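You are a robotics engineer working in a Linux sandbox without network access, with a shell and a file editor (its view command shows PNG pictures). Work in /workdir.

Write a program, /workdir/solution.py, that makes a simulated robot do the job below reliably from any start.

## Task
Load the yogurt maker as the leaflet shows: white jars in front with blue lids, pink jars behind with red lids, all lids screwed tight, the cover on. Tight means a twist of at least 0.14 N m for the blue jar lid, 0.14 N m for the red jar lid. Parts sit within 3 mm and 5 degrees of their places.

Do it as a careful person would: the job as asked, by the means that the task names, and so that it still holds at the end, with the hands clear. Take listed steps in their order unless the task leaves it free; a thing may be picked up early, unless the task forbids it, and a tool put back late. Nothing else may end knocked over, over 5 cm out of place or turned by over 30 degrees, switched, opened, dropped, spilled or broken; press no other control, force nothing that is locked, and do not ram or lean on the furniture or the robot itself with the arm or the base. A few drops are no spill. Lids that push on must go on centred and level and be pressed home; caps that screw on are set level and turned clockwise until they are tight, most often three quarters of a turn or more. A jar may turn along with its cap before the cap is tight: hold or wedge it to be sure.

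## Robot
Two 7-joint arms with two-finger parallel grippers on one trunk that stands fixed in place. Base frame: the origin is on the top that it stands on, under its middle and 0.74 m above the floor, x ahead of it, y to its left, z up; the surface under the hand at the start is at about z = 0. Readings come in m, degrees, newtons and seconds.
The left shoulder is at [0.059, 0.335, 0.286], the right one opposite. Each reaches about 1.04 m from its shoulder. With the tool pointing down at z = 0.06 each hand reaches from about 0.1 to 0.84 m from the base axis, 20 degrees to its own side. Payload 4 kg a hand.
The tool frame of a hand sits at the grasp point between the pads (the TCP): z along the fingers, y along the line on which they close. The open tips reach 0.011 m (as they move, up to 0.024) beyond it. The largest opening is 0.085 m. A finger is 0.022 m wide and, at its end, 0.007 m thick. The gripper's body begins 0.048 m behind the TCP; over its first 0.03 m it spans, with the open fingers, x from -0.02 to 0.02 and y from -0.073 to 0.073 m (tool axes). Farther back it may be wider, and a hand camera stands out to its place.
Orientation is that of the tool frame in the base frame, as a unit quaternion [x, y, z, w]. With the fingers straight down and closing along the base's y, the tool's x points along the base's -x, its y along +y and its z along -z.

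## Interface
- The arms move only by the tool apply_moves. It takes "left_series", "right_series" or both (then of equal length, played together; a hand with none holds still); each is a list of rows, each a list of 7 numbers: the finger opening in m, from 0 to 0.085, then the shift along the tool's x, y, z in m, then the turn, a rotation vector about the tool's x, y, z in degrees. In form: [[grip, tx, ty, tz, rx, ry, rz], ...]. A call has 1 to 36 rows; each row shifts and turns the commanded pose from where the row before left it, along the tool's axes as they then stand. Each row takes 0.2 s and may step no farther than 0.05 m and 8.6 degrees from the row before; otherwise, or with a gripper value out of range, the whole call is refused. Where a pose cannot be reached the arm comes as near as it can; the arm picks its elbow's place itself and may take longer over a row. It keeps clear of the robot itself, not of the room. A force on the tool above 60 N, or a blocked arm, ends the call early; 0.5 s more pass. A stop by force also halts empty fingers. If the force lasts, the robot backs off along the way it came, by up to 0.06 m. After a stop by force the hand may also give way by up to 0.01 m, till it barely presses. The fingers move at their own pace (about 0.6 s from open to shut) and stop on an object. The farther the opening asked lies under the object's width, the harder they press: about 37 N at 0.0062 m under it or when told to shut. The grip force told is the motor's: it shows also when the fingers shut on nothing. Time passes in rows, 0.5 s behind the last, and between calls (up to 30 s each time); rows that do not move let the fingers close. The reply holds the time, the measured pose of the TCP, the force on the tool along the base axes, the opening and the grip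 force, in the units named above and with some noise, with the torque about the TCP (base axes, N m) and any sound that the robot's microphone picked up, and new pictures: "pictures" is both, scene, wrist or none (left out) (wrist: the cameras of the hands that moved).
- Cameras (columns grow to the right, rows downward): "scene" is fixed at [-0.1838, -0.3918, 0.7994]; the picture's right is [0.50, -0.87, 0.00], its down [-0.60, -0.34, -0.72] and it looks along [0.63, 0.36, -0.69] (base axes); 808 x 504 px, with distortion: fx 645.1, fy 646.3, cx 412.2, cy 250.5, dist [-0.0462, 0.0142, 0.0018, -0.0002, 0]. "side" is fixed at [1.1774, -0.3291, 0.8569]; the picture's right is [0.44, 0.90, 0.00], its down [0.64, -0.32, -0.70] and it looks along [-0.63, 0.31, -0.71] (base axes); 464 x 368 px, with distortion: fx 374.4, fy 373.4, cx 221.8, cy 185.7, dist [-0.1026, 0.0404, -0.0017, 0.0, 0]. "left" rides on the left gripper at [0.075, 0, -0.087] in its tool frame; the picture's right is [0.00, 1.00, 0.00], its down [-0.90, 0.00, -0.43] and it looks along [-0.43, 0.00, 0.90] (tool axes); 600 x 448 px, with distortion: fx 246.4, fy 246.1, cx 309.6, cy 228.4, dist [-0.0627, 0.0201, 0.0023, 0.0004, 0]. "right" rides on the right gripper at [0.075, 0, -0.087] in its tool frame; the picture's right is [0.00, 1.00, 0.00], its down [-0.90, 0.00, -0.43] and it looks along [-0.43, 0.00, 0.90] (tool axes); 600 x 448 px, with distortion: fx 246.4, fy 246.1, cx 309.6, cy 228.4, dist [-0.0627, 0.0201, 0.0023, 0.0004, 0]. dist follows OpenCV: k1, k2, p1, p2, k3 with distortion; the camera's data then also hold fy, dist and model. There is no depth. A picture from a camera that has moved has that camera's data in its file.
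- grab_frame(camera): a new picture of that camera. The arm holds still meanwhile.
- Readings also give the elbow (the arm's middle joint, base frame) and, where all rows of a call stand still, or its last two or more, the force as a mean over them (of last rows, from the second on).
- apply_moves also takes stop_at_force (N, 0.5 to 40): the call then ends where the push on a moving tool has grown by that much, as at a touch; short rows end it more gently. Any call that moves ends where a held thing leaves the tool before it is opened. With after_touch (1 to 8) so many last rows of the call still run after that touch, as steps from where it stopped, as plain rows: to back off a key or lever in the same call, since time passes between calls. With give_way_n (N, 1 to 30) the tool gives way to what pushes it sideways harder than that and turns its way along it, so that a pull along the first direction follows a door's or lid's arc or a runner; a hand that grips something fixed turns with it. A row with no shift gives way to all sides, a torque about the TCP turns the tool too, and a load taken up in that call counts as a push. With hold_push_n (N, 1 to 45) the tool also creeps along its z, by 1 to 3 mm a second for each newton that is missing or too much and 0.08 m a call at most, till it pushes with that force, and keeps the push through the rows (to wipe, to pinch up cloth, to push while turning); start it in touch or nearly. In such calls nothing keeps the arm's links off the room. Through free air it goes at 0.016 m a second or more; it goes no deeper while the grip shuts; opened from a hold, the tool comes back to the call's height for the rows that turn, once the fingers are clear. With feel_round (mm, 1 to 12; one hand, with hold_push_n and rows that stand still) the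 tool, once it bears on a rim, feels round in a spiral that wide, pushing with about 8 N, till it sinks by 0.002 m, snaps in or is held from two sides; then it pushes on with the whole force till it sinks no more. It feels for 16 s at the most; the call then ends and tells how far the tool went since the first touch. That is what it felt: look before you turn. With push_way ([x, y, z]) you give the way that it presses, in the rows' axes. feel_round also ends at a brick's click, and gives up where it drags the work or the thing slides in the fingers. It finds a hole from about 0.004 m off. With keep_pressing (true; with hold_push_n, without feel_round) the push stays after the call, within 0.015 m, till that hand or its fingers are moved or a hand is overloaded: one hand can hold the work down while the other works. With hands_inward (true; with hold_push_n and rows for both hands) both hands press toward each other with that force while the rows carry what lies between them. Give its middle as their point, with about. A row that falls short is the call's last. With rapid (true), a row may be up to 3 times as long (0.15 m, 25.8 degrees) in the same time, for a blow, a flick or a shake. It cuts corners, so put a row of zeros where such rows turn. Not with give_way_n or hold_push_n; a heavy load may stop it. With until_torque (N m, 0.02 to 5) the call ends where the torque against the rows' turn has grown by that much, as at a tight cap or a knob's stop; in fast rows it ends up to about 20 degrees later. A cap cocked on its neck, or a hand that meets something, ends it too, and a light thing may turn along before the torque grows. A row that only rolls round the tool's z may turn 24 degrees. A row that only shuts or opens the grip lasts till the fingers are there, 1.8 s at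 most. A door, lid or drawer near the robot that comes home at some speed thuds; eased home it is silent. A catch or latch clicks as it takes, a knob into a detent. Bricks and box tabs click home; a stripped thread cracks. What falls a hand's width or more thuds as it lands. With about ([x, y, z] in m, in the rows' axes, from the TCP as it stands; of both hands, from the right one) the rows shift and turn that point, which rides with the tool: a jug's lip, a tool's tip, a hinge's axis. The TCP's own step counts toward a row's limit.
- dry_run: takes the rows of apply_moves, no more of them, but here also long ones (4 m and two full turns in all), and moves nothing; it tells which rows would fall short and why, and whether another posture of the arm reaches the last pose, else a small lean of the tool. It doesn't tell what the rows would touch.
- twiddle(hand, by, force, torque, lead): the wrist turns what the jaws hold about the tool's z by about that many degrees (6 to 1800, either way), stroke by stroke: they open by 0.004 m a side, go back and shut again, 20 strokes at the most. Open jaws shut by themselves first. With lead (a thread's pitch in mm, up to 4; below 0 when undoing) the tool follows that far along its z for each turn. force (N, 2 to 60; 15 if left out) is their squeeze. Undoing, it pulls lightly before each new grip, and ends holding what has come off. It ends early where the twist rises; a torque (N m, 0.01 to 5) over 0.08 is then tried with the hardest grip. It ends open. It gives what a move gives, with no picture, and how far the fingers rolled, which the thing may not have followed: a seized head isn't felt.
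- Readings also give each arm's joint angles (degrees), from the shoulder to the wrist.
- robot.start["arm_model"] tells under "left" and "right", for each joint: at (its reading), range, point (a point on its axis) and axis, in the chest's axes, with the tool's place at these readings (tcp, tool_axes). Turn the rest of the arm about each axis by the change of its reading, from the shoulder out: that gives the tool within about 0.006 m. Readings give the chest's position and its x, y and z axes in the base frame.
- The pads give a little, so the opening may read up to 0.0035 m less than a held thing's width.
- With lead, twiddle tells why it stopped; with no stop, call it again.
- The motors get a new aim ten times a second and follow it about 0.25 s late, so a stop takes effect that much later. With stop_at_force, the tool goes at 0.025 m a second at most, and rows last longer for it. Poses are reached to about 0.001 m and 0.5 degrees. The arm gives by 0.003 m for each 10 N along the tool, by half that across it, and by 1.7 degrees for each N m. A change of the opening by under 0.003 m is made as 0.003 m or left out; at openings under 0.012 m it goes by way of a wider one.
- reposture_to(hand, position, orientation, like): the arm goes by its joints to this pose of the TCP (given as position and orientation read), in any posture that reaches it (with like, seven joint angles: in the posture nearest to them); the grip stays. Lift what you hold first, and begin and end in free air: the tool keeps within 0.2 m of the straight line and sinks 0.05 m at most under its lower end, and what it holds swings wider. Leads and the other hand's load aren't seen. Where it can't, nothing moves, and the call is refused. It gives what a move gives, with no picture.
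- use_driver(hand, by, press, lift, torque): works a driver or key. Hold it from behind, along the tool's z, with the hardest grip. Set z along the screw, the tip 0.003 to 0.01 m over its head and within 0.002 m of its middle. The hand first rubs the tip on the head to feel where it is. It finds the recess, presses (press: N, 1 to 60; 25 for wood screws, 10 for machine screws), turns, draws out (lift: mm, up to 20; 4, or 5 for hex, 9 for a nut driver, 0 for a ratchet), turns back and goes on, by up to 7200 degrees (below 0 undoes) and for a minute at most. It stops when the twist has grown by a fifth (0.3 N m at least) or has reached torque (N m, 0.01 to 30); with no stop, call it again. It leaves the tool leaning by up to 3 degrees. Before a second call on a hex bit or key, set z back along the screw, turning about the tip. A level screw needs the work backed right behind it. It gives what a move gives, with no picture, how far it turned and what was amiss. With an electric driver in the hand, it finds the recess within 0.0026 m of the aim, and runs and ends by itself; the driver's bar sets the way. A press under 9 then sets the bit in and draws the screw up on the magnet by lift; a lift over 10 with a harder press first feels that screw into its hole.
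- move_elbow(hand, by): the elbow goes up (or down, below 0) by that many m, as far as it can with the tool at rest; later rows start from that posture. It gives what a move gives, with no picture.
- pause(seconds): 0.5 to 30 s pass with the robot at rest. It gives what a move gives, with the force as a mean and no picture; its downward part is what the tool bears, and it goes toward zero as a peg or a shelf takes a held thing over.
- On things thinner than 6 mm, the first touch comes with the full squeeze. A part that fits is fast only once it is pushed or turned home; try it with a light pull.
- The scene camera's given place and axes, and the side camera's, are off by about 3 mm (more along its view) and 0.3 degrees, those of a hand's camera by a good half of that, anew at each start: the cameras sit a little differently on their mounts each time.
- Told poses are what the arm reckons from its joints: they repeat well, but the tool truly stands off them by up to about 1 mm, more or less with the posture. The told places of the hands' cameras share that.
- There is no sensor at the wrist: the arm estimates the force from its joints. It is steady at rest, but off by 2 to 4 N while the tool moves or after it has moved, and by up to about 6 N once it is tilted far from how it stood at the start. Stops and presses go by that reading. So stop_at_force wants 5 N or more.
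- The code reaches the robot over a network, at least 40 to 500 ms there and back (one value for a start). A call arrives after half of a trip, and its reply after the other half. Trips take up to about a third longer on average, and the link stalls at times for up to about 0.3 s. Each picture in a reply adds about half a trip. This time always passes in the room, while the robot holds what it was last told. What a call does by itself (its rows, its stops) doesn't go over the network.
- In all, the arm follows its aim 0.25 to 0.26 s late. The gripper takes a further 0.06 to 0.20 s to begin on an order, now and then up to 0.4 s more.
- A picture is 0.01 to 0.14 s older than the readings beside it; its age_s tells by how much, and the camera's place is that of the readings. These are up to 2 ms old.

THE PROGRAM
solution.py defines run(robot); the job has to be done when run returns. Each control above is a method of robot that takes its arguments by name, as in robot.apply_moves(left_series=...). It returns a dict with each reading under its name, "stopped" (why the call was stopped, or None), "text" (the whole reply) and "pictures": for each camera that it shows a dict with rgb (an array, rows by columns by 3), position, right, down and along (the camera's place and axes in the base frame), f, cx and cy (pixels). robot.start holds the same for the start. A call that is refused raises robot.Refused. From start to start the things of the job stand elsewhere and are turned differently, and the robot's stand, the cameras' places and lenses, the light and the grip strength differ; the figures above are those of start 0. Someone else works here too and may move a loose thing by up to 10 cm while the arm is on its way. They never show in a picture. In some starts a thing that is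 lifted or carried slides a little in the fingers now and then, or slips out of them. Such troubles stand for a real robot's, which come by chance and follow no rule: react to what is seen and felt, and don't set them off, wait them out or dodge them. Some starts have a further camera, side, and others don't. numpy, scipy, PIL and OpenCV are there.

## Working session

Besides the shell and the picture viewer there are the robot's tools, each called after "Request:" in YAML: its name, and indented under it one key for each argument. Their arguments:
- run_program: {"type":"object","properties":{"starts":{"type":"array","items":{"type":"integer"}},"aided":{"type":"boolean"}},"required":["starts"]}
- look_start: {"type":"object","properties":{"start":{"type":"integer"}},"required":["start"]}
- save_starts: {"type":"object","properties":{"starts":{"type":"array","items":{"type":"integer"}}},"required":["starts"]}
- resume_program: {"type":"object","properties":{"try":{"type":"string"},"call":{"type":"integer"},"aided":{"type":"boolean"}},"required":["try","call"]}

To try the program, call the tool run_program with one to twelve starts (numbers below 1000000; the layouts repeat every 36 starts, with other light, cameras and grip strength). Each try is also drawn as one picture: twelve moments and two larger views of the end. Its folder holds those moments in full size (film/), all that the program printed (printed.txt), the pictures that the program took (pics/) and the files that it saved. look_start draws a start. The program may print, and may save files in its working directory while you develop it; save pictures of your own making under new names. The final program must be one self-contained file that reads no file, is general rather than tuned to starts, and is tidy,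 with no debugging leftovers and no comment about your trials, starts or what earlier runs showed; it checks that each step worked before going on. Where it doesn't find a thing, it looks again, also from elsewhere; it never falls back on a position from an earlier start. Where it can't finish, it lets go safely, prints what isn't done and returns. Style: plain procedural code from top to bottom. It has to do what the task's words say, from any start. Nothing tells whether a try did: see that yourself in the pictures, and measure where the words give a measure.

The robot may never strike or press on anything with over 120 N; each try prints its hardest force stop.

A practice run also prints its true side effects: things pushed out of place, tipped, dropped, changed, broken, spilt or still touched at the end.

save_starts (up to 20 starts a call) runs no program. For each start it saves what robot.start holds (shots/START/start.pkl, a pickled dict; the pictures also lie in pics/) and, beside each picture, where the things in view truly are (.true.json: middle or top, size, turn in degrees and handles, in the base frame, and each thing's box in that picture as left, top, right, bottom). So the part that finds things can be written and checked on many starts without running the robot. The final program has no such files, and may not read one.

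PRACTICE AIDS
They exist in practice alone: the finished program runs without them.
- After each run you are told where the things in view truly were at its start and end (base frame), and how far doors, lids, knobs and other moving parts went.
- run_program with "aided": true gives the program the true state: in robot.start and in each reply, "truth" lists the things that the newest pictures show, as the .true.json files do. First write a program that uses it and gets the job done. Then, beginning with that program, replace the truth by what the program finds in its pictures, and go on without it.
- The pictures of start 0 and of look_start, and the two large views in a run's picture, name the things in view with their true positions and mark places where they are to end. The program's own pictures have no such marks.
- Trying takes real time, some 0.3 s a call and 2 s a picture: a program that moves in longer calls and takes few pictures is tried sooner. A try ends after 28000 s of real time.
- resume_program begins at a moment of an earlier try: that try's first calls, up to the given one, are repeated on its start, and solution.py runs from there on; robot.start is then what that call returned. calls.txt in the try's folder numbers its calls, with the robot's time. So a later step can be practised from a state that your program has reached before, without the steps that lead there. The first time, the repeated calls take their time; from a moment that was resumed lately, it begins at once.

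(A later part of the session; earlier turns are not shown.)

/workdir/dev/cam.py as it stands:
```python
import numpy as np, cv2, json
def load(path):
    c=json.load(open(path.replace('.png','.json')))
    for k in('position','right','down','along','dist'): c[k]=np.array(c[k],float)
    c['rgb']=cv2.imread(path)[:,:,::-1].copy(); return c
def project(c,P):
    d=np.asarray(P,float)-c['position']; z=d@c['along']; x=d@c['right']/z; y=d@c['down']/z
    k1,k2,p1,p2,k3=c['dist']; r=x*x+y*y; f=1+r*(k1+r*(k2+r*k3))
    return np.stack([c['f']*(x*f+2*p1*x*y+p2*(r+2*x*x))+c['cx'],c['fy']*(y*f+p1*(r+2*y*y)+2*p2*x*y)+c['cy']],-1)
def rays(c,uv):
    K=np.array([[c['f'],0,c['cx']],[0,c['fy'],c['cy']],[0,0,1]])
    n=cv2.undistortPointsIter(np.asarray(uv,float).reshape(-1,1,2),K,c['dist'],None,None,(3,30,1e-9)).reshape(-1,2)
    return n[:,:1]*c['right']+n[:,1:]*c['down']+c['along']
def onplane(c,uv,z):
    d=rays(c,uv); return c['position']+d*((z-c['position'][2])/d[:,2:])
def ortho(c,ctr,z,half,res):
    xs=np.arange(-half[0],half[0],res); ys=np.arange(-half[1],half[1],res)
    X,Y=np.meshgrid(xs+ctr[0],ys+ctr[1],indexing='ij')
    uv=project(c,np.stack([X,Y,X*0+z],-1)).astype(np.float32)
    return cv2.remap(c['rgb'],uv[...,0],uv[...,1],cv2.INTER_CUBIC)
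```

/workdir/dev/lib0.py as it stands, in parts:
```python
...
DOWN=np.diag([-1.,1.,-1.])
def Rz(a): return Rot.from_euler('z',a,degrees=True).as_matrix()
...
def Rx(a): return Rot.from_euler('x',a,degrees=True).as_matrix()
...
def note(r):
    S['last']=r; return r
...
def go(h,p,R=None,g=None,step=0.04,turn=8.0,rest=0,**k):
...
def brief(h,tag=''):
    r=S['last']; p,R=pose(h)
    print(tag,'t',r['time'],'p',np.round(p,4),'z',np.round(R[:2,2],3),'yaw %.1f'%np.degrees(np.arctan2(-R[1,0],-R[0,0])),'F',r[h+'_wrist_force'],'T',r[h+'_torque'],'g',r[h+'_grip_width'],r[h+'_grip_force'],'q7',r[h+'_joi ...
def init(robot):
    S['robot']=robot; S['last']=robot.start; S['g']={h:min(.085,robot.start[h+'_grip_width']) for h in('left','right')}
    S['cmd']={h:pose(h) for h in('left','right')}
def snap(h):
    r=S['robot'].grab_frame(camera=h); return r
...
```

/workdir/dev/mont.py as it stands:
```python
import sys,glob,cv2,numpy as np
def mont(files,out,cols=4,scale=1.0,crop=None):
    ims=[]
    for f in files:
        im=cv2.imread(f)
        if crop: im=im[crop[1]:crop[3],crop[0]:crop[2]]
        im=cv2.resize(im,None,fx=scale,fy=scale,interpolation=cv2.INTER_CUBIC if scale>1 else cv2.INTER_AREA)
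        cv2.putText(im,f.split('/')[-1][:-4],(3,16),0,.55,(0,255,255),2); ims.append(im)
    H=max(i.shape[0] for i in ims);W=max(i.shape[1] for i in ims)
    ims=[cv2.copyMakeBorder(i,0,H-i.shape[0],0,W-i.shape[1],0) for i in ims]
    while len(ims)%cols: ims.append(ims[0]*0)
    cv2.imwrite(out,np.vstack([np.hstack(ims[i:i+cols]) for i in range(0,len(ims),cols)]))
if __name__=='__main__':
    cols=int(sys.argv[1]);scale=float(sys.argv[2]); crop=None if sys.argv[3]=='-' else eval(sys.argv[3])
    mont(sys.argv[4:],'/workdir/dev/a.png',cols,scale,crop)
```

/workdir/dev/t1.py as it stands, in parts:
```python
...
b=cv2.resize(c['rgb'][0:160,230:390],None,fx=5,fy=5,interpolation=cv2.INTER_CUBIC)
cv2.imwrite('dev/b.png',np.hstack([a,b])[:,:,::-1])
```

View /workdir/dev/a.png

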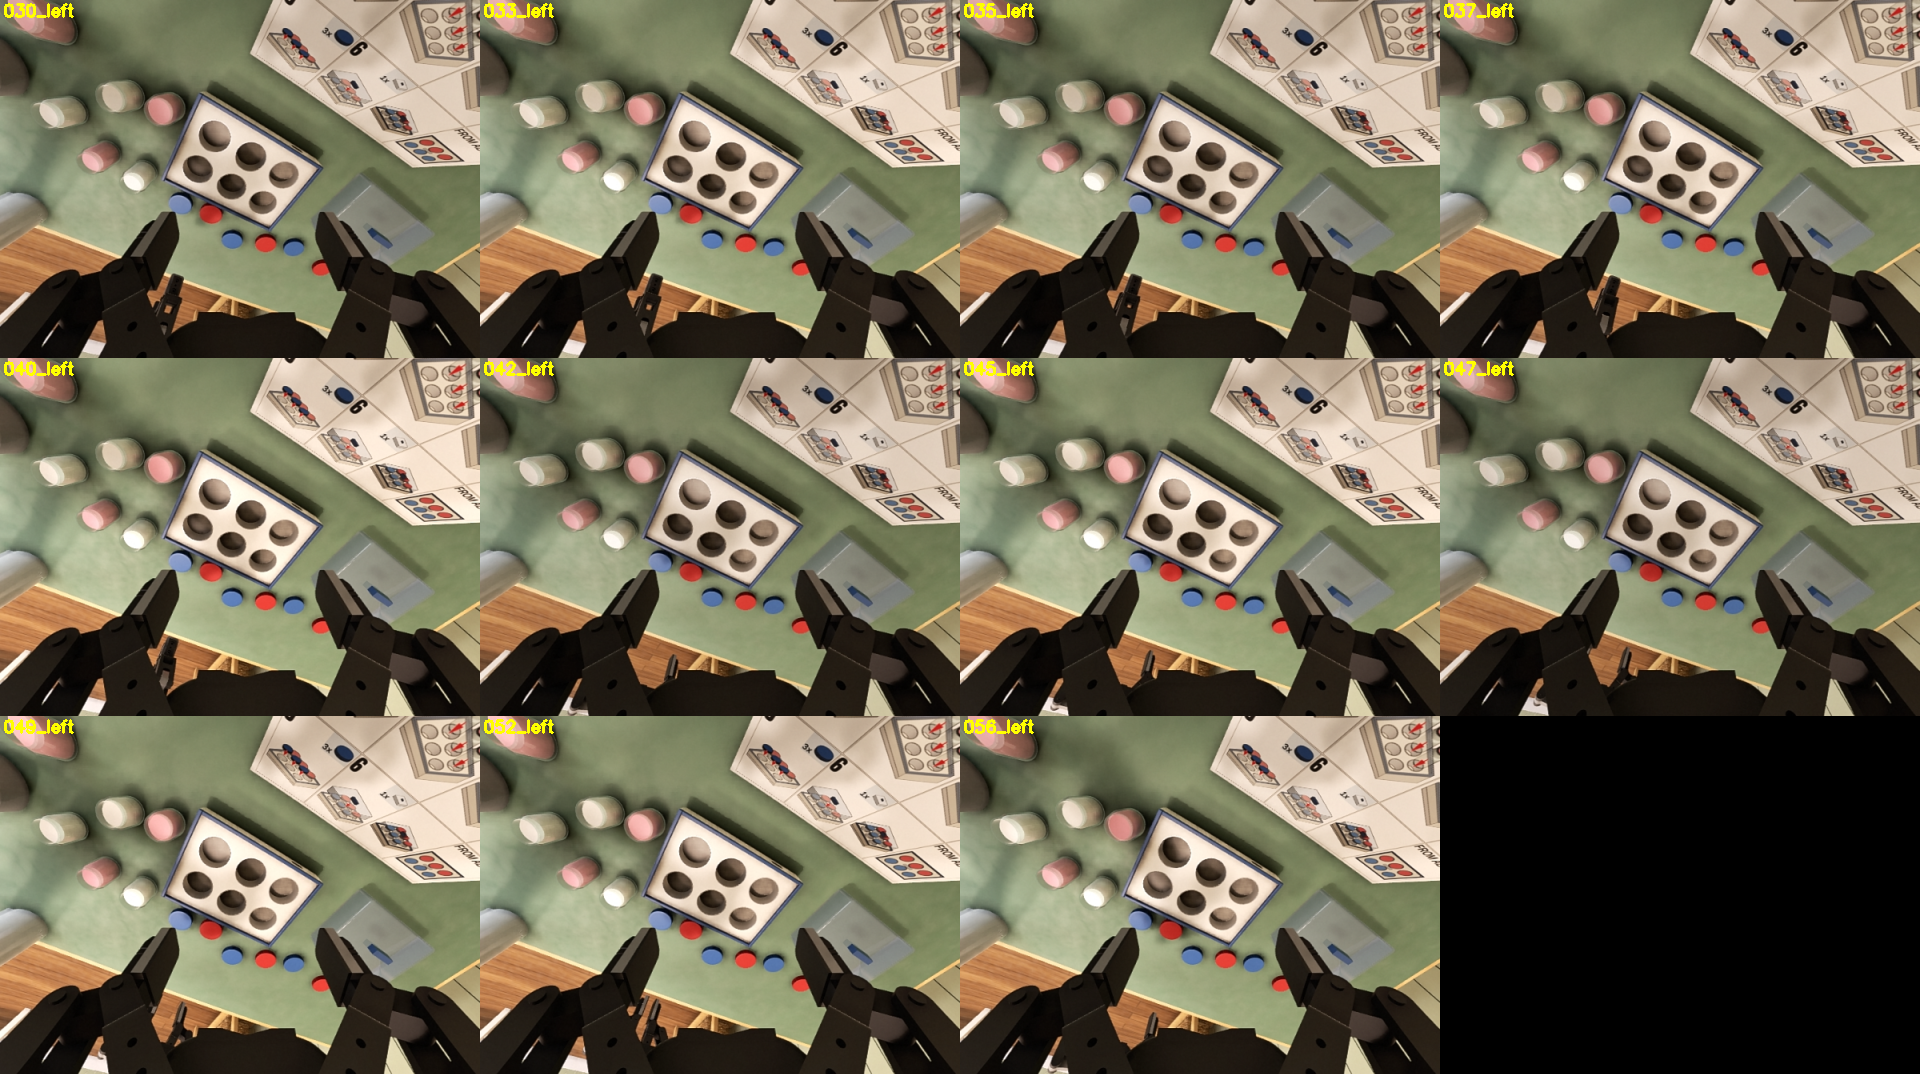

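```bash
cd /workdir; cat > dev/t2.py <<'E'
import json,pickle,numpy as np
from scipy.spatial.transform import Rotation as Rot
st=pickle.load(open('shots/0/start.pkl','rb')); M=st['arm_model']; ch=np.array(st['chest position'])
def fk(h,q):
    m=M[h]; R=np.eye(3); t=np.zeros(3); pts=[];ax=[]
    for a,p,d in zip(np.array(m['axis']),np.array(m['point'])+ch,np.radians(np.array(q)-m['at'])):
        pts.append(R@p+t); ax.append(R@a); Q=Rot.from_rotvec(a/np.linalg.norm(a)*d).as_matrix(); t=t+R@(p-Q@p); R=R@Q
    return R@(np.array(m['tcp'])+ch)+t,R@np.array(m['tool_axes']).T,np.array(pts),np.array(ax)
def ik(h,q,p,Rt,W):
    for i in range(6):
        p0,R0,pts,ax=fk(h,q); e=np.r_[p-p0,Rot.from_matrix(Rt@R0.T).as_rotvec()]
        J=np.vstack([np.cross(ax,p0-pts).T,ax.T]); q=q+np.degrees(W*(J.T@np.linalg.solve((J*W)@J.T+1e-5*np.eye(6),e)))
    return q
L=json.load(open('runs/011_start0/iklog.json'))
for a,b in zip(L,L[1:]):
    h=b['h']; p,R,pts,ax=fk(h,b['q'])
    s=f"{h[0]} {b['tag']:6} p{b['p']} q{b['q']} e{b['e']} fkerr {np.round((p-b['p'])*1000,1)}"
    if b['tag']=='m':
        q=np.array(a['q']); R0=Rot.from_quat(a['o']); rv=(R0.inv()*Rot.from_quat(b['o'])).as_rotvec()
        for t in np.linspace(0,1,15)[1:]:
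            q=ik(h,q,np.array(a['p'])*(1-t)+t*np.array(b['p']),(R0*Rot.from_rotvec(rv*t)).as_matrix(),np.ones(7))
        s+=f"\n        pinv diff {np.round(q-b['q'],1)}"
    print(s)
for h in M:
    p,R,pts,ax=fk(h,[0]*7); print(h,np.round(p,4),np.round(R,3),np.round(pts,4),np.round(ax,3))
E
python3 dev/t2.py
```

```text
r elbow  p[0.473, -0.2685, 0.3447] q[-2.3, 15.1, -14.4, 82.3, 3.8, 82.8, 167.8] e[0.168, -0.34, 0.6921] fkerr [-0.2  0.6  0.8]
r m      p[0.4497, -0.2497, 0.1998] q[1.5, 19.6, -13.2, 104.6, 5.4, 56.3, 162.9] e[0.2, -0.3319, 0.683] fkerr [-0.6  0.1 -0.1]
        pinv diff [-1.1  0.1 -1.5 -0.   0.7 -0.  -0.6]
r m      p[0.4503, -0.2499, 0.2005] q[8.0, 19.0, -4.5, 104.7, 1.9, 56.3, 121.4] e[0.1959, -0.3159, 0.6842] fkerr [-0.7 -0.4 -0.1]
        pinv diff [ 0.8 -0.   1.  -0.  -0.4 -0.1  0.4]
r m      p[0.4501, -0.2499, 0.2006] q[14.5, 18.9, 4.0, 104.7, -1.6, 56.6, 80.1] e[0.193, -0.3011, 0.6839] fkerr [-0.5  0.5 -0.2]
        pinv diff [ 0.6  0.   0.9 -0.1 -0.3  0.1  0.4]
r m      p[0.4497, -0.2498, 0.2003] q[22.9, 18.9, 15.0, 105.2, -5.7, 56.7, 39.2] e[0.189, -0.2811, 0.6829] fkerr [-0.7 -0.2  0.2]
        pinv diff [-1.1  0.  -1.5 -0.1  0.5 -0.1 -0.6]
r m      p[0.4499, -0.2495, 0.2] q[29.3, 19.4, 23.7, 105.5, -9.4, 56.9, -1.6] e[0.187, -0.2661, 0.682] fkerr [-0.2 -0.2  0.2]
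        pinv diff [ 0.6  0.2  0.9 -0.1 -0.4  0.1  0.4]
r m      p[0.4496, -0.2495, 0.2002] q[37.6, 20.6, 35.0, 105.7, -14.0, 58.0, -41.8] e[0.1841, -0.243, 0.6782] fkerr [-0.5  0.1  0.6]
        pinv diff [-0.9 -0.1 -1.1 -0.   0.3 -0.2 -0.4]
r m      p[0.4499, -0.2503, 0.2004] q[44.5, 22.5, 45.2, 105.8, -18.5, 59.3, -81.8] e[0.1832, -0.2191, 0.673] fkerr [ 0.  -0.2  0.6]
        pinv diff [ 0.6  0.3  0.9  0.  -0.5  0.1  0.5]
r elbow  p[0.4497, -0.25, 0.2] q[38.1, 20.8, 35.8, 105.7, -14.3, 58.0, -86.4] e[0.184, -0.2409, 0.6779] fkerr [-0.1 -0.1  0.4]
r m      p[0.4501, -0.2499, 0.2002] q[22.7, 19.0, 14.5, 105.0, -5.4, 56.7, -6.0] e[0.19, -0.2818, 0.683] fkerr [-0.   0.8  0.3]
        pinv diff [ 0.8  0.1  1.1  0.1 -0.4 -0.   0.4]
r m      p[0.6006, -0.1996, 0.2006] q[20.6, 38.6, 13.2, 71.5, -8.4, 71.2, -7.7] e[0.3091, -0.243, 0.614] fkerr [-0.4  0.1 -0.3]
        pinv diff [ 0.3  0.1  0.6 -0.2 -0.4  0.2  0.3]
r m      p[0.2991, -0.0998, 0.2] q[49.9, 11.0, 7.0, 116.1, -1.4, 53.1, -42.4] e[0.1159, -0.272, 0.6991] fkerr [-0.7 -0.  -0.1]
        pinv diff [ 1.3  0.   1.7 -0.  -0.4  0.   0.5]
r m      p[0.2501, 0.0496, 0.2001] q[66.3, 22.0, 4.3, 99.9, -2.0, 58.3, -61.5] e[0.128, -0.187, 0.6761] fkerr [-0.4 -0.   0.2]
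        pinv diff [-1.4  0.1 -1.9 -0.1  0.9 -0.  -0.8]
r m      p[0.3005, -0.2992, 0.2007] q[30.4, -1.0, 23.1, 129.6, 0.8, 51.5, -8.0] e[0.0579, -0.338, 0.7071] fkerr [-0.3 -0.6 -0. ]
        pinv diff [ 2.4 -0.1  2.3  0.   0.  -0.  -0.2]
r m      p[0.4008, -0.4501, 0.2002] q[10.5, 16.4, 37.7, 111.9, -11.7, 55.8, 32.5] e[0.182, -0.314, 0.6881] fkerr [-0.5 -0.1 -0. ]
        pinv diff [-2.3 -0.3 -3.1 -0.2  1.  -0.1 -1.2]
r m      p[0.6997, -0.3002, 0.1497] q[14.1, 54.7, 30.2, 52.3, -24.5, 78.2, 9.6] e[0.3961, -0.2519, 0.5261] fkerr [-0.2  0.   0.2]
        pinv diff [-0.   0.1  0.1 -0.1 -0.1  0.1 -0.1]
r m      p[0.4502, -0.1998, 0.1996] q[42.9, 22.2, 33.6, 103.4, -14.3, 58.5, -3.6] e[0.183, -0.2239, 0.674] fkerr [-0.   0.4 -0. ]
        pinv diff [ 0.7  0.1  1.1  0.  -0.5  0.1  0.6]
r m      p[0.8008, -0.1991, 0.1494] q[27.0, 49.5, 27.4, 74.8, -28.0, 26.5, 6.7] e[0.3499, -0.1889, 0.5572] fkerr [-0.3 -0.3  0. ]
        pinv diff [-0.2  0.  -0.3 -0.2  0.5  0.1 -0.3]
r m      p[0.4502, -0.149, 0.2001] q[49.8, 24.7, 35.4, 100.1, -16.3, 60.0, -8.5] e[0.1809, -0.1969, 0.6669] fkerr [ 0.2  0.5 -0. ]
        pinv diff [-0.3 -0.1 -0.5  0.   0.3 -0.1 -0.3]
l start  p[0.431, 0.1598, 0.3525] q[-15.9, 22.7, -60.7, 81.5, 19.6, 87.1, 136.3] e[0.209, 0.3811, 0.6758] fkerr [-0.4 -0.9  0.5]
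l m      p[0.4426, 0.1524, 0.3209] q[-20.9, 39.9, -86.9, 84.2, 40.1, 92.2, 175.1] e[0.3029, 0.435, 0.6131] fkerr [ 0.3 -0.  -0. ]
        pinv diff [ 1.6 -7.4 12.1 -0.  -8.7 -5.5  8.3]
l m      p[0.4428, 0.1362, 0.3148] q[-20.5, 40.8, -88.1, 85.6, 41.0, 89.5, 174.3] e[0.309, 0.4352, 0.6081] fkerr [-0.1 -0.3  0.2]
        pinv diff [-0.  -0.3  0.5 -0.  -0.4 -0.3  0.4]
left [0.0596 0.3288 1.3304] [[-1.  0.  0.]
 [-0. -1.  0.]
 [ 0.  0.  1.]] [[0.0598 0.33   0.1575]
 [0.0598 0.3354 0.2858]
 [0.0597 0.3417 0.4962]
 [0.0597 0.3354 0.7066]
 [0.0597 0.3291 0.915 ]
 [0.0596 0.3289 1.0209]
 [0.0596 0.3288 1.1884]] [[ 0.  0. -1.]
 [-0.  1.  0.]
 [-0.  0.  1.]
 [ 0.  1. -0.]
 [-0.  0.  1.]
 [-0.  1. -0.]
 [ 0.  0.  1.]]
right [ 0.0598 -0.3287  1.3304] [[-1.  0. -0.]
 [-0. -1. -0.]
 [-0. -0.  1.]] [[ 0.0598 -0.33    0.1575]
 [ 0.0598 -0.3354  0.2858]
 [ 0.0598 -0.3417  0.4962]
 [ 0.0598 -0.3354  0.7066]
 [ 0.0598 -0.329   0.9151]
 [ 0.0598 -0.3288  1.0209]
 [ 0.0598 -0.3286  1.1884]] [[ 0.  0.  1.]
 [-0.  1.  0.]
 [-0. -0. -1.]
 [-0.  1. -0.]
 [-0.  0. -1.]
 [-0.  1.  0.]
 [ 0.  0. -1.]]
```

View /workdir/runs/011_start0/film.png

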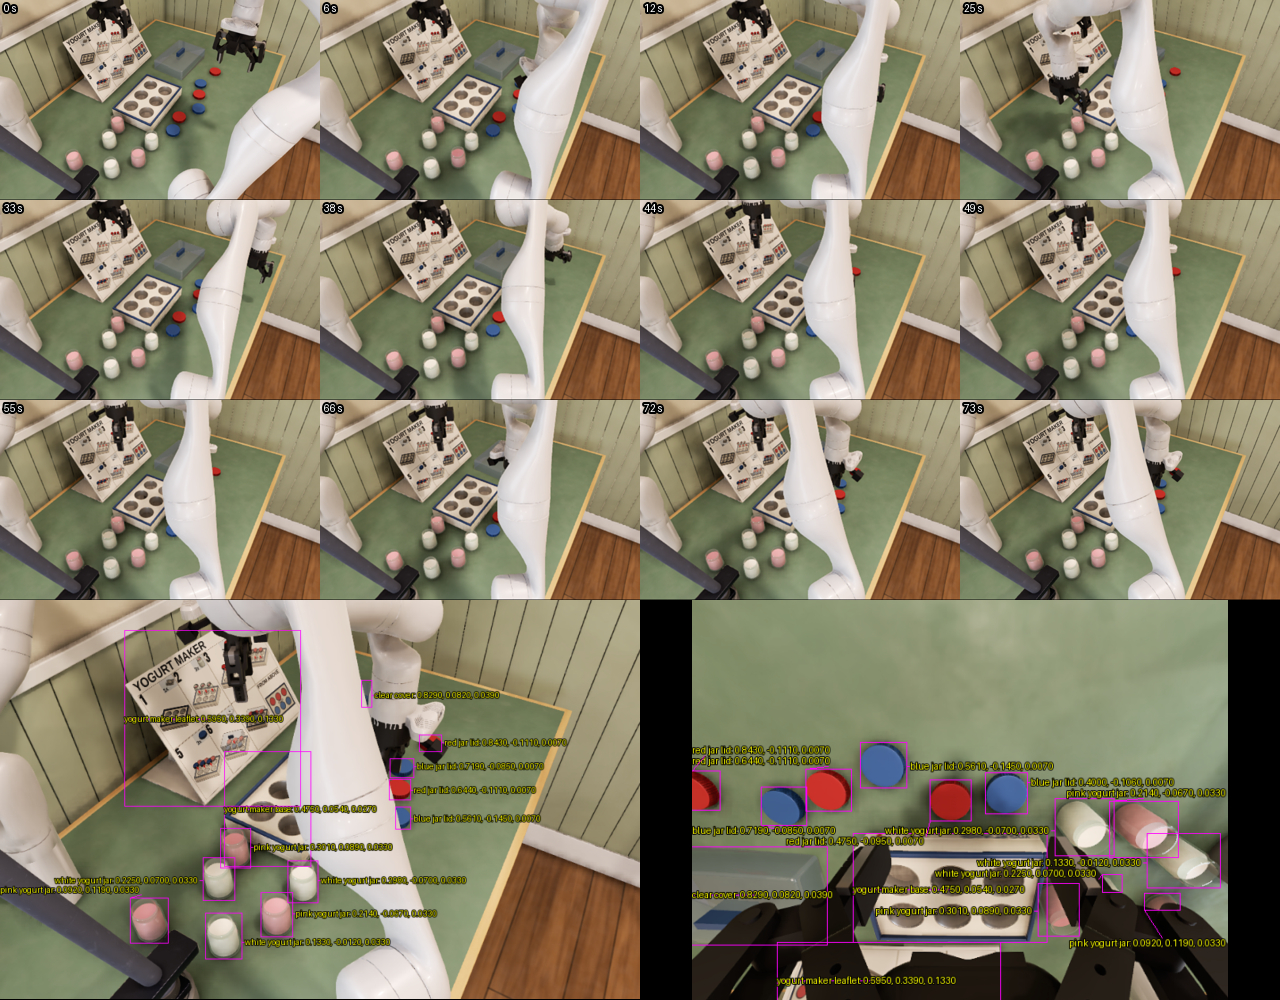

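```bash
cd /workdir; cat dev/lib0.py > solution.py; cat >> solution.py <<'E'
def run(robot):
    init(robot)
    h='right'
    note(robot.move_elbow(hand=h,by=0.3))
    go(h,[0.45,-0.25,0.25],Rz(-135)@DOWN)
    go(h,[0.45,-0.15,0.3],Rz(-270)@DOWN); brief(h)
    go(h,[0.5,-0.02,0.3],Rx(75)@Rz(-270)@DOWN); brief(h)
    h='left'
    go(h,[0.5,0.13,0.2],Rz(90)@DOWN); brief(h)
    for g in (0.085,0.07,0.055,0.036,0.012):
        go(h,None,g=g,rest=3); brief(h); snap('right')
    go(h,None,Rz(180)@DOWN,g=0.07,rest=2); brief(h); snap('right')
    go(h,None,Rz(270)@DOWN,g=0.07,rest=2); brief(h); snap('right')
    r=note(robot.reposture_to(hand=h,position=[0.5,0.13,0.25],orientation=[1,0,0,0],like=[25,30,0,90,0,60,20])); brief(h); print(r['left_joint angles'])
    r=note(robot.apply_moves(left_series=[[0.07,0,0,0,0,0,0]]*3)); brief(h); print(r['left_joint angles'])
E
```

```text
(no output)
```

Request:
run_program:
  starts: [0]

```text
start 0: the program ran to its end; ended at 40 s after 21 calls; force stops 0; side effects: none; picture: runs/012_start0/film.png
truly, at the start (base frame, m): yogurt maker base middle [0.475, 0.054, 0.027], turned 0.0 degrees; white yogurt jar middle [0.298, -0.07, 0.033], turned -5.0 degrees; white yogurt jar middle [0.225, 0.07, 0.033], turned -4.0 degrees; white yogurt jar middle [0.133, -0.012, 0.033], turned -12.0 degrees; pink yogurt jar middle [0.301, 0.089, 0.033], turned -2.0 degrees; pink yogurt jar middle [0.214, -0.067, 0.033], turned -14.0 degrees; pink yogurt jar middle [0.092, 0.119, 0.033], turned -3.0 degrees; clear cover middle [0.829, 0.082, 0.039], turned -5.0 degrees; blue jar lid middle [0.4, -0.106, 0.007], turned 6.0 degrees; blue jar lid middle [0.561, -0.145, 0.007], turned 115.0 degrees; blue jar lid middle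 [0.719, -0.085, 0.007], turned 5.0 degrees; red jar lid middle [0.475, -0.095, 0.007], turned 0.0 degrees; red jar lid middle [0.644, -0.111, 0.007], turned 4.0 degrees; red jar lid middle [0.843, -0.111, 0.007], turned 82.0 degrees; yogurt maker leaflet middle [0.595, 0.339, 0.133], turned 1.0 degrees
truly, at the end (base frame, m): yogurt maker base middle [0.475, 0.054, 0.027], turned 0.0 degrees; white yogurt jar middle [0.298, -0.07, 0.033], turned -5.0 degrees; white yogurt jar middle [0.225, 0.07, 0.033], turned -4.0 degrees; white yogurt jar middle [0.133, -0.012, 0.033], turned -12.0 degrees; pink yogurt jar middle [0.301, 0.089, 0.033], turned -2.0 degrees; pink yogurt jar middle [0.214, -0.067, 0.033], turned -14.0 degrees; pink yogurt jar middle [0.092, 0.119, 0.033], turned -3.0 degrees; clear cover middle [0.829, 0.082, 0.039], turned -5.0 degrees; blue jar lid middle [0.4, -0.106, 0.007], turned 6.0 degrees; blue jar lid middle [0.561, -0.145, 0.007], turned 115.0 degrees; blue jar lid middle [0.719, -0.085, 0.007], turned 5.0 degrees; red jar lid middle [0.475, -0.095, 0.007], turned 0.0 degrees; red jar lid middle [0.644, -0.111, 0.007], turned 4.0 degrees; red jar lid middle [0.843, -0.111, 0.007], turned 82.0 degrees; yogurt maker leaflet middle [0.595, 0.339, 0.133], turned 1.0 degrees
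 t 11.0 p [ 0.4493 -0.15    0.2989] z [ 0. -0.] yaw 90.2 F [-0.3, -0.4, -1.0] T [0.08, -0.19, 0.07] g 0.0851 0.0 q7 -106.6 stop  []
 t 13.6 p [ 0.4995 -0.0196  0.2991] z [-0.006  0.965] yaw 90.2 F [-2.6, -0.6, -2.5] T [0.56, 0.11, -0.26] g 0.0851 0.1 q7 -38.7 stop  []
 t 16.6 p [0.5001 0.1297 0.2   ] z [-0.001  0.004] yaw 90.0 F [2.4, 0.1, 1.2] T [0.0, 0.31, 0.06] g 0.0851 0.1 q7 50.3 stop  []
 t 18.0 p [0.4998 0.1299 0.2003] z [0.    0.003] yaw 89.8 F [2.7, 0.2, 1.2] T [0.01, 0.36, 0.06] g 0.0851 0.1 q7 50.5 stop  []
 t 19.9 p [0.4998 0.1299 0.2003] z [0.    0.003] yaw 89.8 F [2.8, 0.1, 1.3] T [0.0, 0.36, 0.05] g 0.0705 0.0 q7 50.5 stop  []
 t 21.9 p [0.4998 0.1299 0.2002] z [0.    0.003] yaw 89.8 F [2.7, 0.2, 1.2] T [0.0, 0.36, 0.06] g 0.0553 0.0 q7 50.5 stop  []
 t 23.6 p [0.4999 0.1299 0.2002] z [0.    0.003] yaw 89.8 F [2.8, 0.3, 1.2] T [-0.02, 0.37, 0.06] g 0.0365 0.1 q7 50.5 stop  []
 t 25.5 p [0.4999 0.1299 0.2001] z [0.    0.003] yaw 89.8 F [2.8, 0.1, 1.2] T [0.0, 0.37, 0.06] g 0.0123 0.1 q7 50.5 stop  []
 t 29.1 p [0.4999 0.1296 0.2004] z [ 0.002 -0.   ] yaw 179.9 F [0.4, -1.0, 0.2] T [-0.12, 0.05, 0.13] g 0.0709 0.0 q7 -28.0 stop  []
 t 32.6 p [0.5    0.1299 0.2002] z [ 0.003 -0.   ] yaw -90.3 F [-1.1, 0.5, 0.4] T [-0.05, -0.28, 0.14] g 0.0709 0.0 q7 -107.2 stop  []
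 t 38.4 p [0.5002 0.13   0.2505] z [0.002 0.002] yaw -179.8 F [-0.6, -1.6, 0.9] T [0.15, -0.16, 0.09] g 0.0709 0.0 q7 -13.1 stop  []
[42.3, 27.5, 28.1, 83.7, -13.1, 72.1, -13.1]
 t 39.5 p [0.5001 0.13   0.2503] z [0.002 0.002] yaw -179.8 F [-0.6, -1.6, 0.9] T [0.15, -0.16, 0.09] g 0.0709 0.1 q7 -13.1 stop  []
[42.2, 27.5, 28.1, 83.7, -13.1, 72.1, -13.1]
```

```bash
cd /workdir; python3 dev/mont.py 4 0.8 - $(ls runs/012_start0/pics/*right.png | sed -n 2,13p)
```

```text
(no output)
```

View /workdir/dev/a.png

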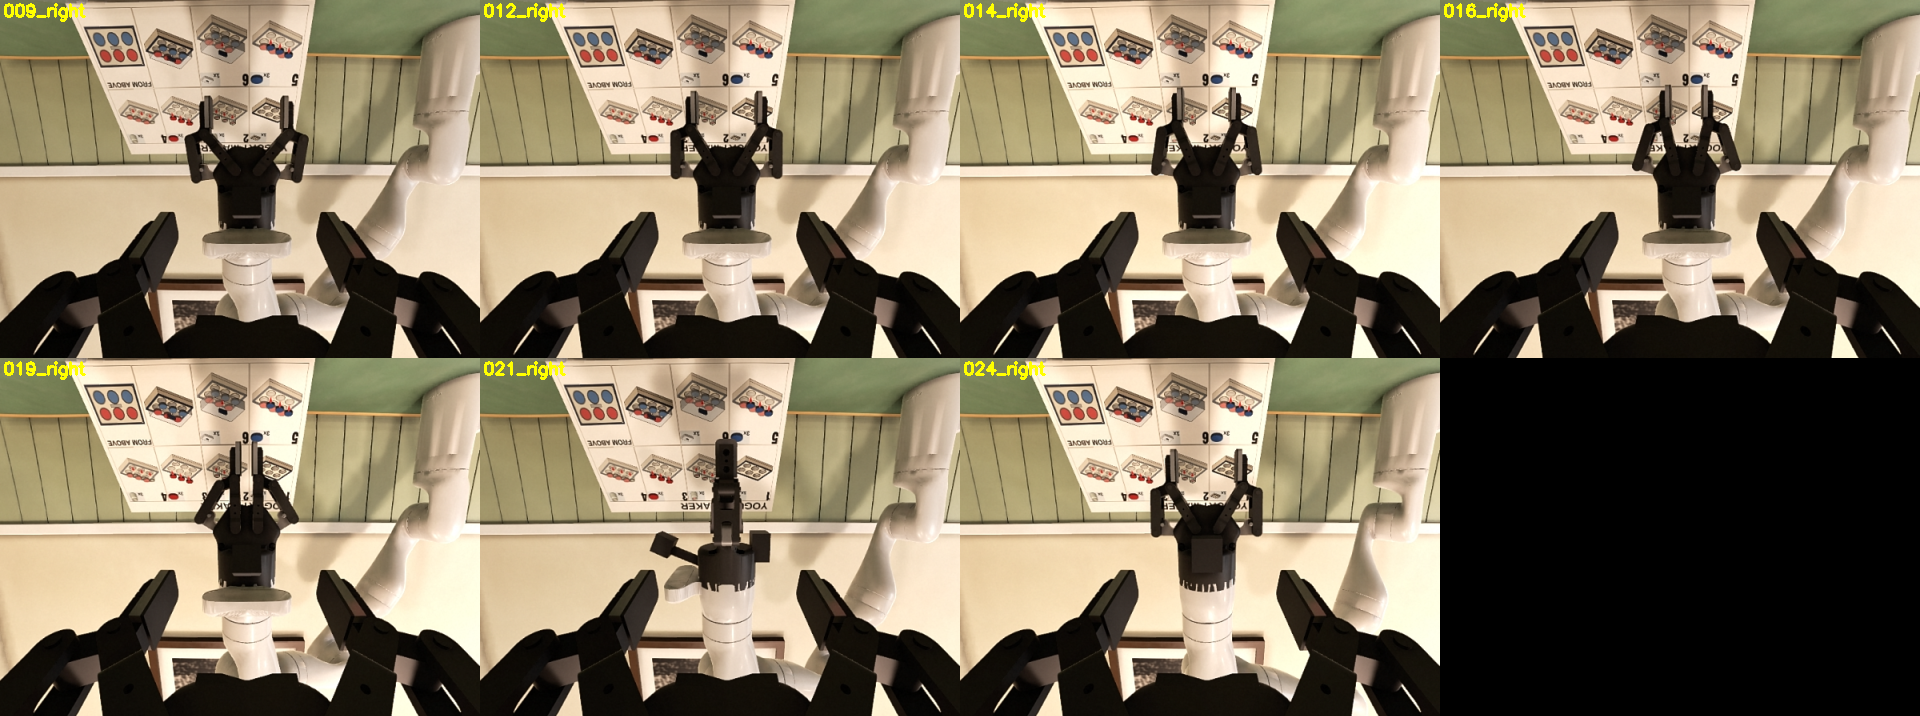

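```bash
cd /workdir; cat > dev/t3.py <<'E'
import sys; sys.path.insert(0,'dev')
from cam import *
def plane(c,o,u,v,ur,vr,res,step):
    U,V=np.meshgrid(np.arange(*ur,res),np.arange(vr[1],vr[0],-res))
    uv=project(c,np.array(o)+U[...,None]*np.array(u)+V[...,None]*np.array(v)).astype(np.float32)
    im=cv2.remap(c['rgb'],uv[...,0],uv[...,1],cv2.INTER_CUBIC)
    im=(255*(im/255.)**.6).astype(np.uint8)
    for a in np.arange(np.ceil(ur[0]/step),ur[1]/step)*step:
        x=int((a-ur[0])/res); cv2.line(im,(x,0),(x,9999),(255,0,0) if abs(a)<1e-6 else (0,160,255),1); cv2.putText(im,'%d'%round(a*1000),(x+1,12),0,.4,(255,0,0))
    for a in np.arange(np.ceil(vr[0]/step),vr[1]/step)*step:
        y=int((vr[1]-a)/res); cv2.line(im,(0,y),(9999,y),(255,0,0) if abs(a)<1e-6 else (0,160,255),1); cv2.putText(im,'%d'%round(a*1000),(1,y-2),0,.4,(255,0,0))
    return im
if __name__=='__main__':
    ims=[plane(load(f'runs/012_start0/pics/{n}_right.png'),(.5,.13,.2003),(1,0,0),(0,0,1),(-.11,.11),(-.035,.23),.00035,.02) for n in('012','016','021')]
    cv2.imwrite('dev/a.png',np.hstack(ims)[:,:,::-1])
    ims=[plane(load(f'shots/{s}/pics/000_{c}.png'),(0,0,0),(1,0,0),(0,0,1),(-.45,.2),(-.05,.95),.0011,.05) for s,c in((17,'scene'),(30,'scene'),(18,'side'))]
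    cv2.imwrite('dev/b.png',np.hstack(ims)[:,:,::-1])
E
python3 dev/t3.py
```

```text
(no output)
```

View /workdir/dev/a.png

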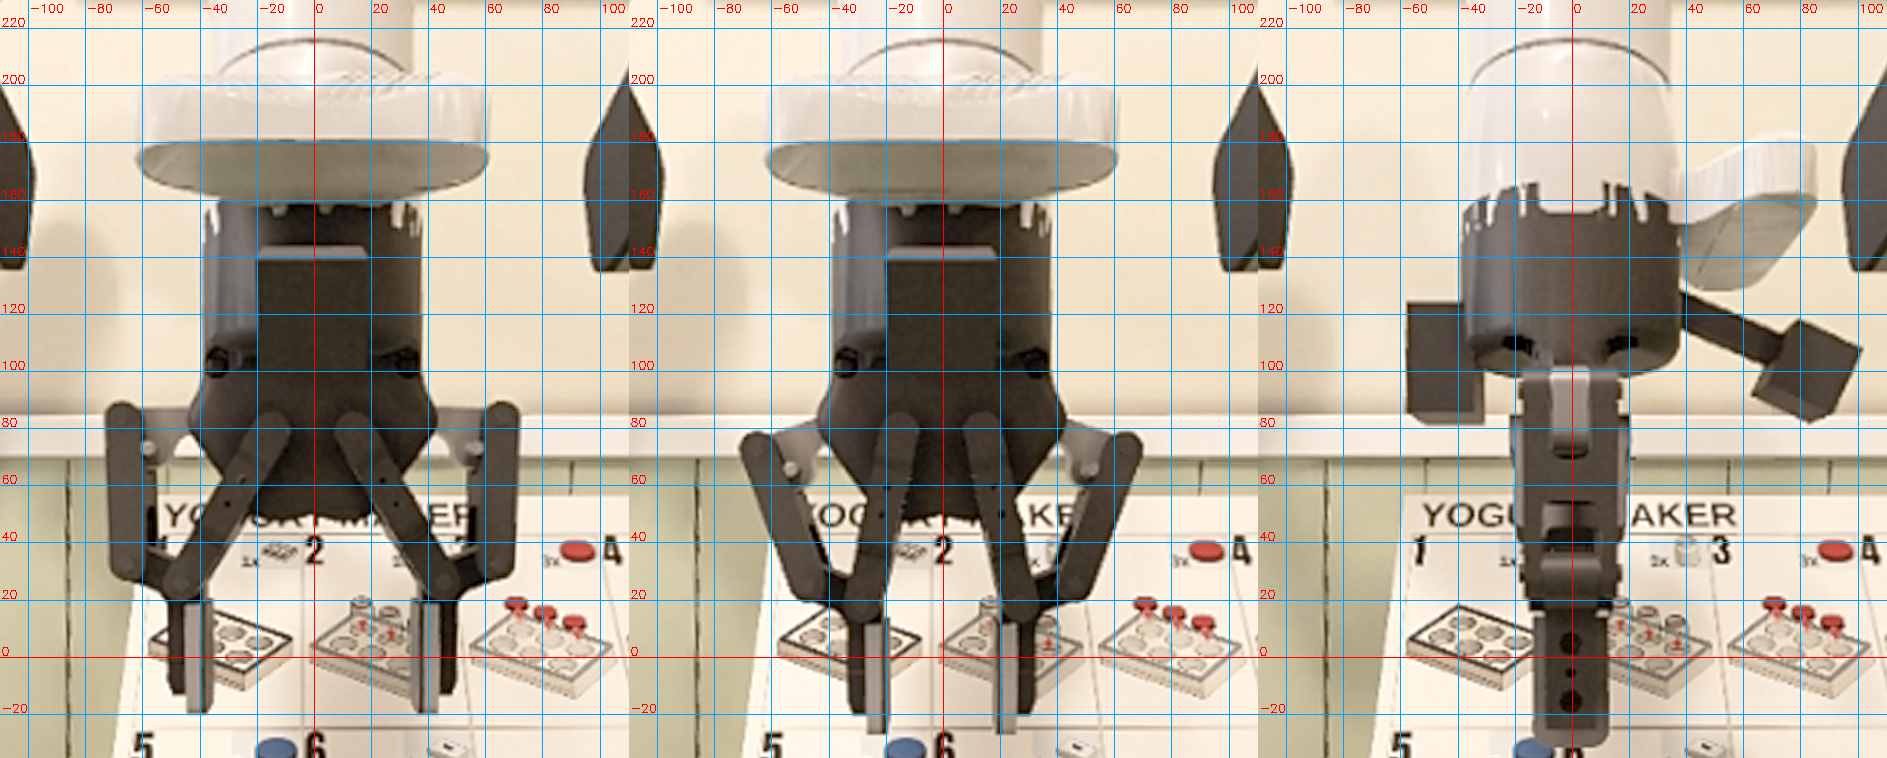

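View /workdir/dev/b.png

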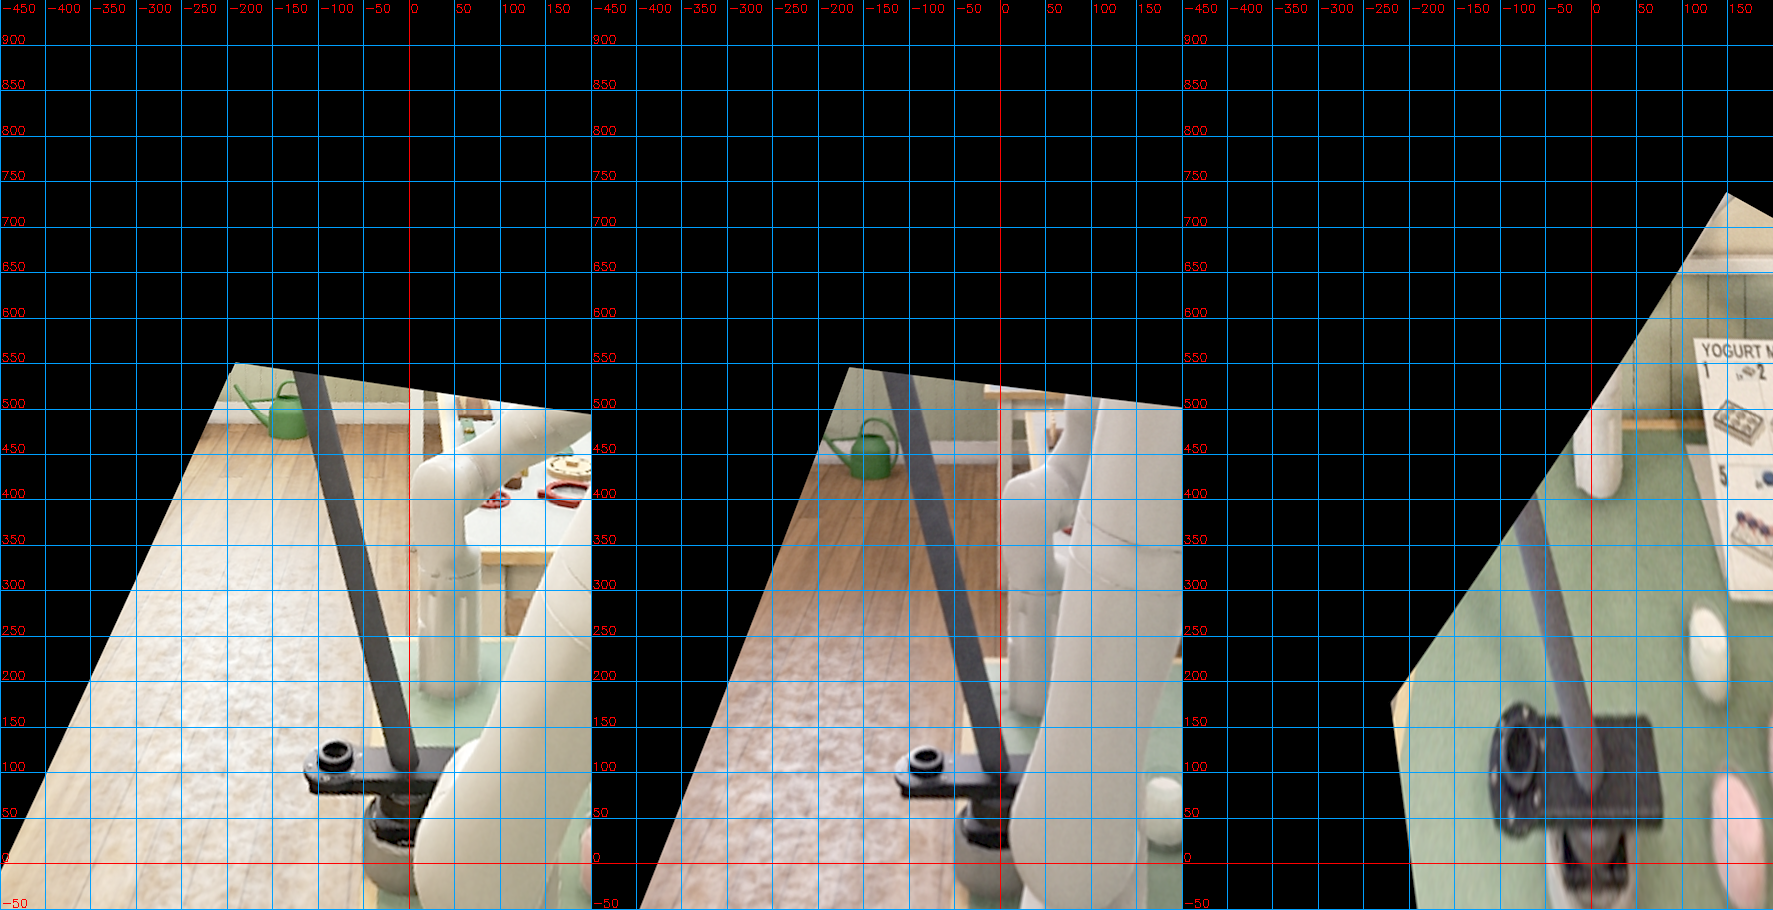

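Request:
save_starts:
  starts: [71,107,143,179,215,101,102,103,104,105,106,108,109,110,111,112,113,114,115,116]

```text
shots/71: start.pkl, pics/000_scene.true.json, pics/000_right.true.json, pics/000_left.true.json, pics/000_side.true.json
shots/107: start.pkl, pics/000_scene.true.json, pics/000_right.true.json, pics/000_left.true.json, pics/000_side.true.json
shots/143: start.pkl, pics/000_scene.true.json, pics/000_right.true.json, pics/000_left.true.json, pics/000_side.true.json
shots/179: start.pkl, pics/000_scene.true.json, pics/000_right.true.json, pics/000_left.true.json, pics/000_side.true.json
shots/215: start.pkl, pics/000_scene.true.json, pics/000_right.true.json, pics/000_left.true.json, pics/000_side.true.json
shots/101: start.pkl, pics/000_scene.true.json, pics/000_right.true.json, pics/000_left.true.json, pics/000_side.true.json
shots/102: start.pkl, pics/000_scene.true.json, pics/000_right.true.json, pics/000_left.true.json, pics/000_side.true.json
shots/103: start.pkl, pics/000_scene.true.json, pics/000_right.true.json, pics/000_left.true.json, pics/000_side.true.json
shots/104: start.pkl, pics/000_scene.true.json, pics/000_right.true.json, pics/000_left.true.json, pics/000_side.true.json
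shots/105: start.pkl, pics/000_scene.true.json, pics/000_right.true.json, pics/000_left.true.json, pics/000_side.true.json
shots/106: start.pkl, pics/000_scene.true.json, pics/000_right.true.json, pics/000_left.true.json, pics/000_side.true.json
shots/108: start.pkl, pics/000_scene.true.json, pics/000_right.true.json, pics/000_left.true.json, pics/000_side.true.json
shots/109: start.pkl, pics/000_scene.true.json, pics/000_right.true.json, pics/000_left.true.json, pics/000_side.true.json
shots/110: start.pkl, pics/000_scene.true.json, pics/000_right.true.json, pics/000_left.true.json, pics/000_side.true.json
shots/111: start.pkl, pics/000_scene.true.json, pics/000_right.true.json, pics/000_left.true.json, pics/000_side.true.json
shots/112: start.pkl, pics/000_scene.true.json, pics/000_right.true.json, pics/000_left.true.json, pics/000_side.true.json
shots/113: start.pkl, pics/000_scene.true.json, pics/000_right.true.json, pics/000_left.true.json, pics/000_side.true.json
shots/114: start.pkl, pics/000_scene.true.json, pics/000_right.true.json, pics/000_left.true.json, pics/000_side.true.json
shots/115: start.pkl, pics/000_scene.true.json, pics/000_right.true.json, pics/000_left.true.json, pics/000_side.true.json
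shots/116: start.pkl, pics/000_scene.true.json, pics/000_right.true.json, pics/000_left.true.json, pics/000_side.true.json
```

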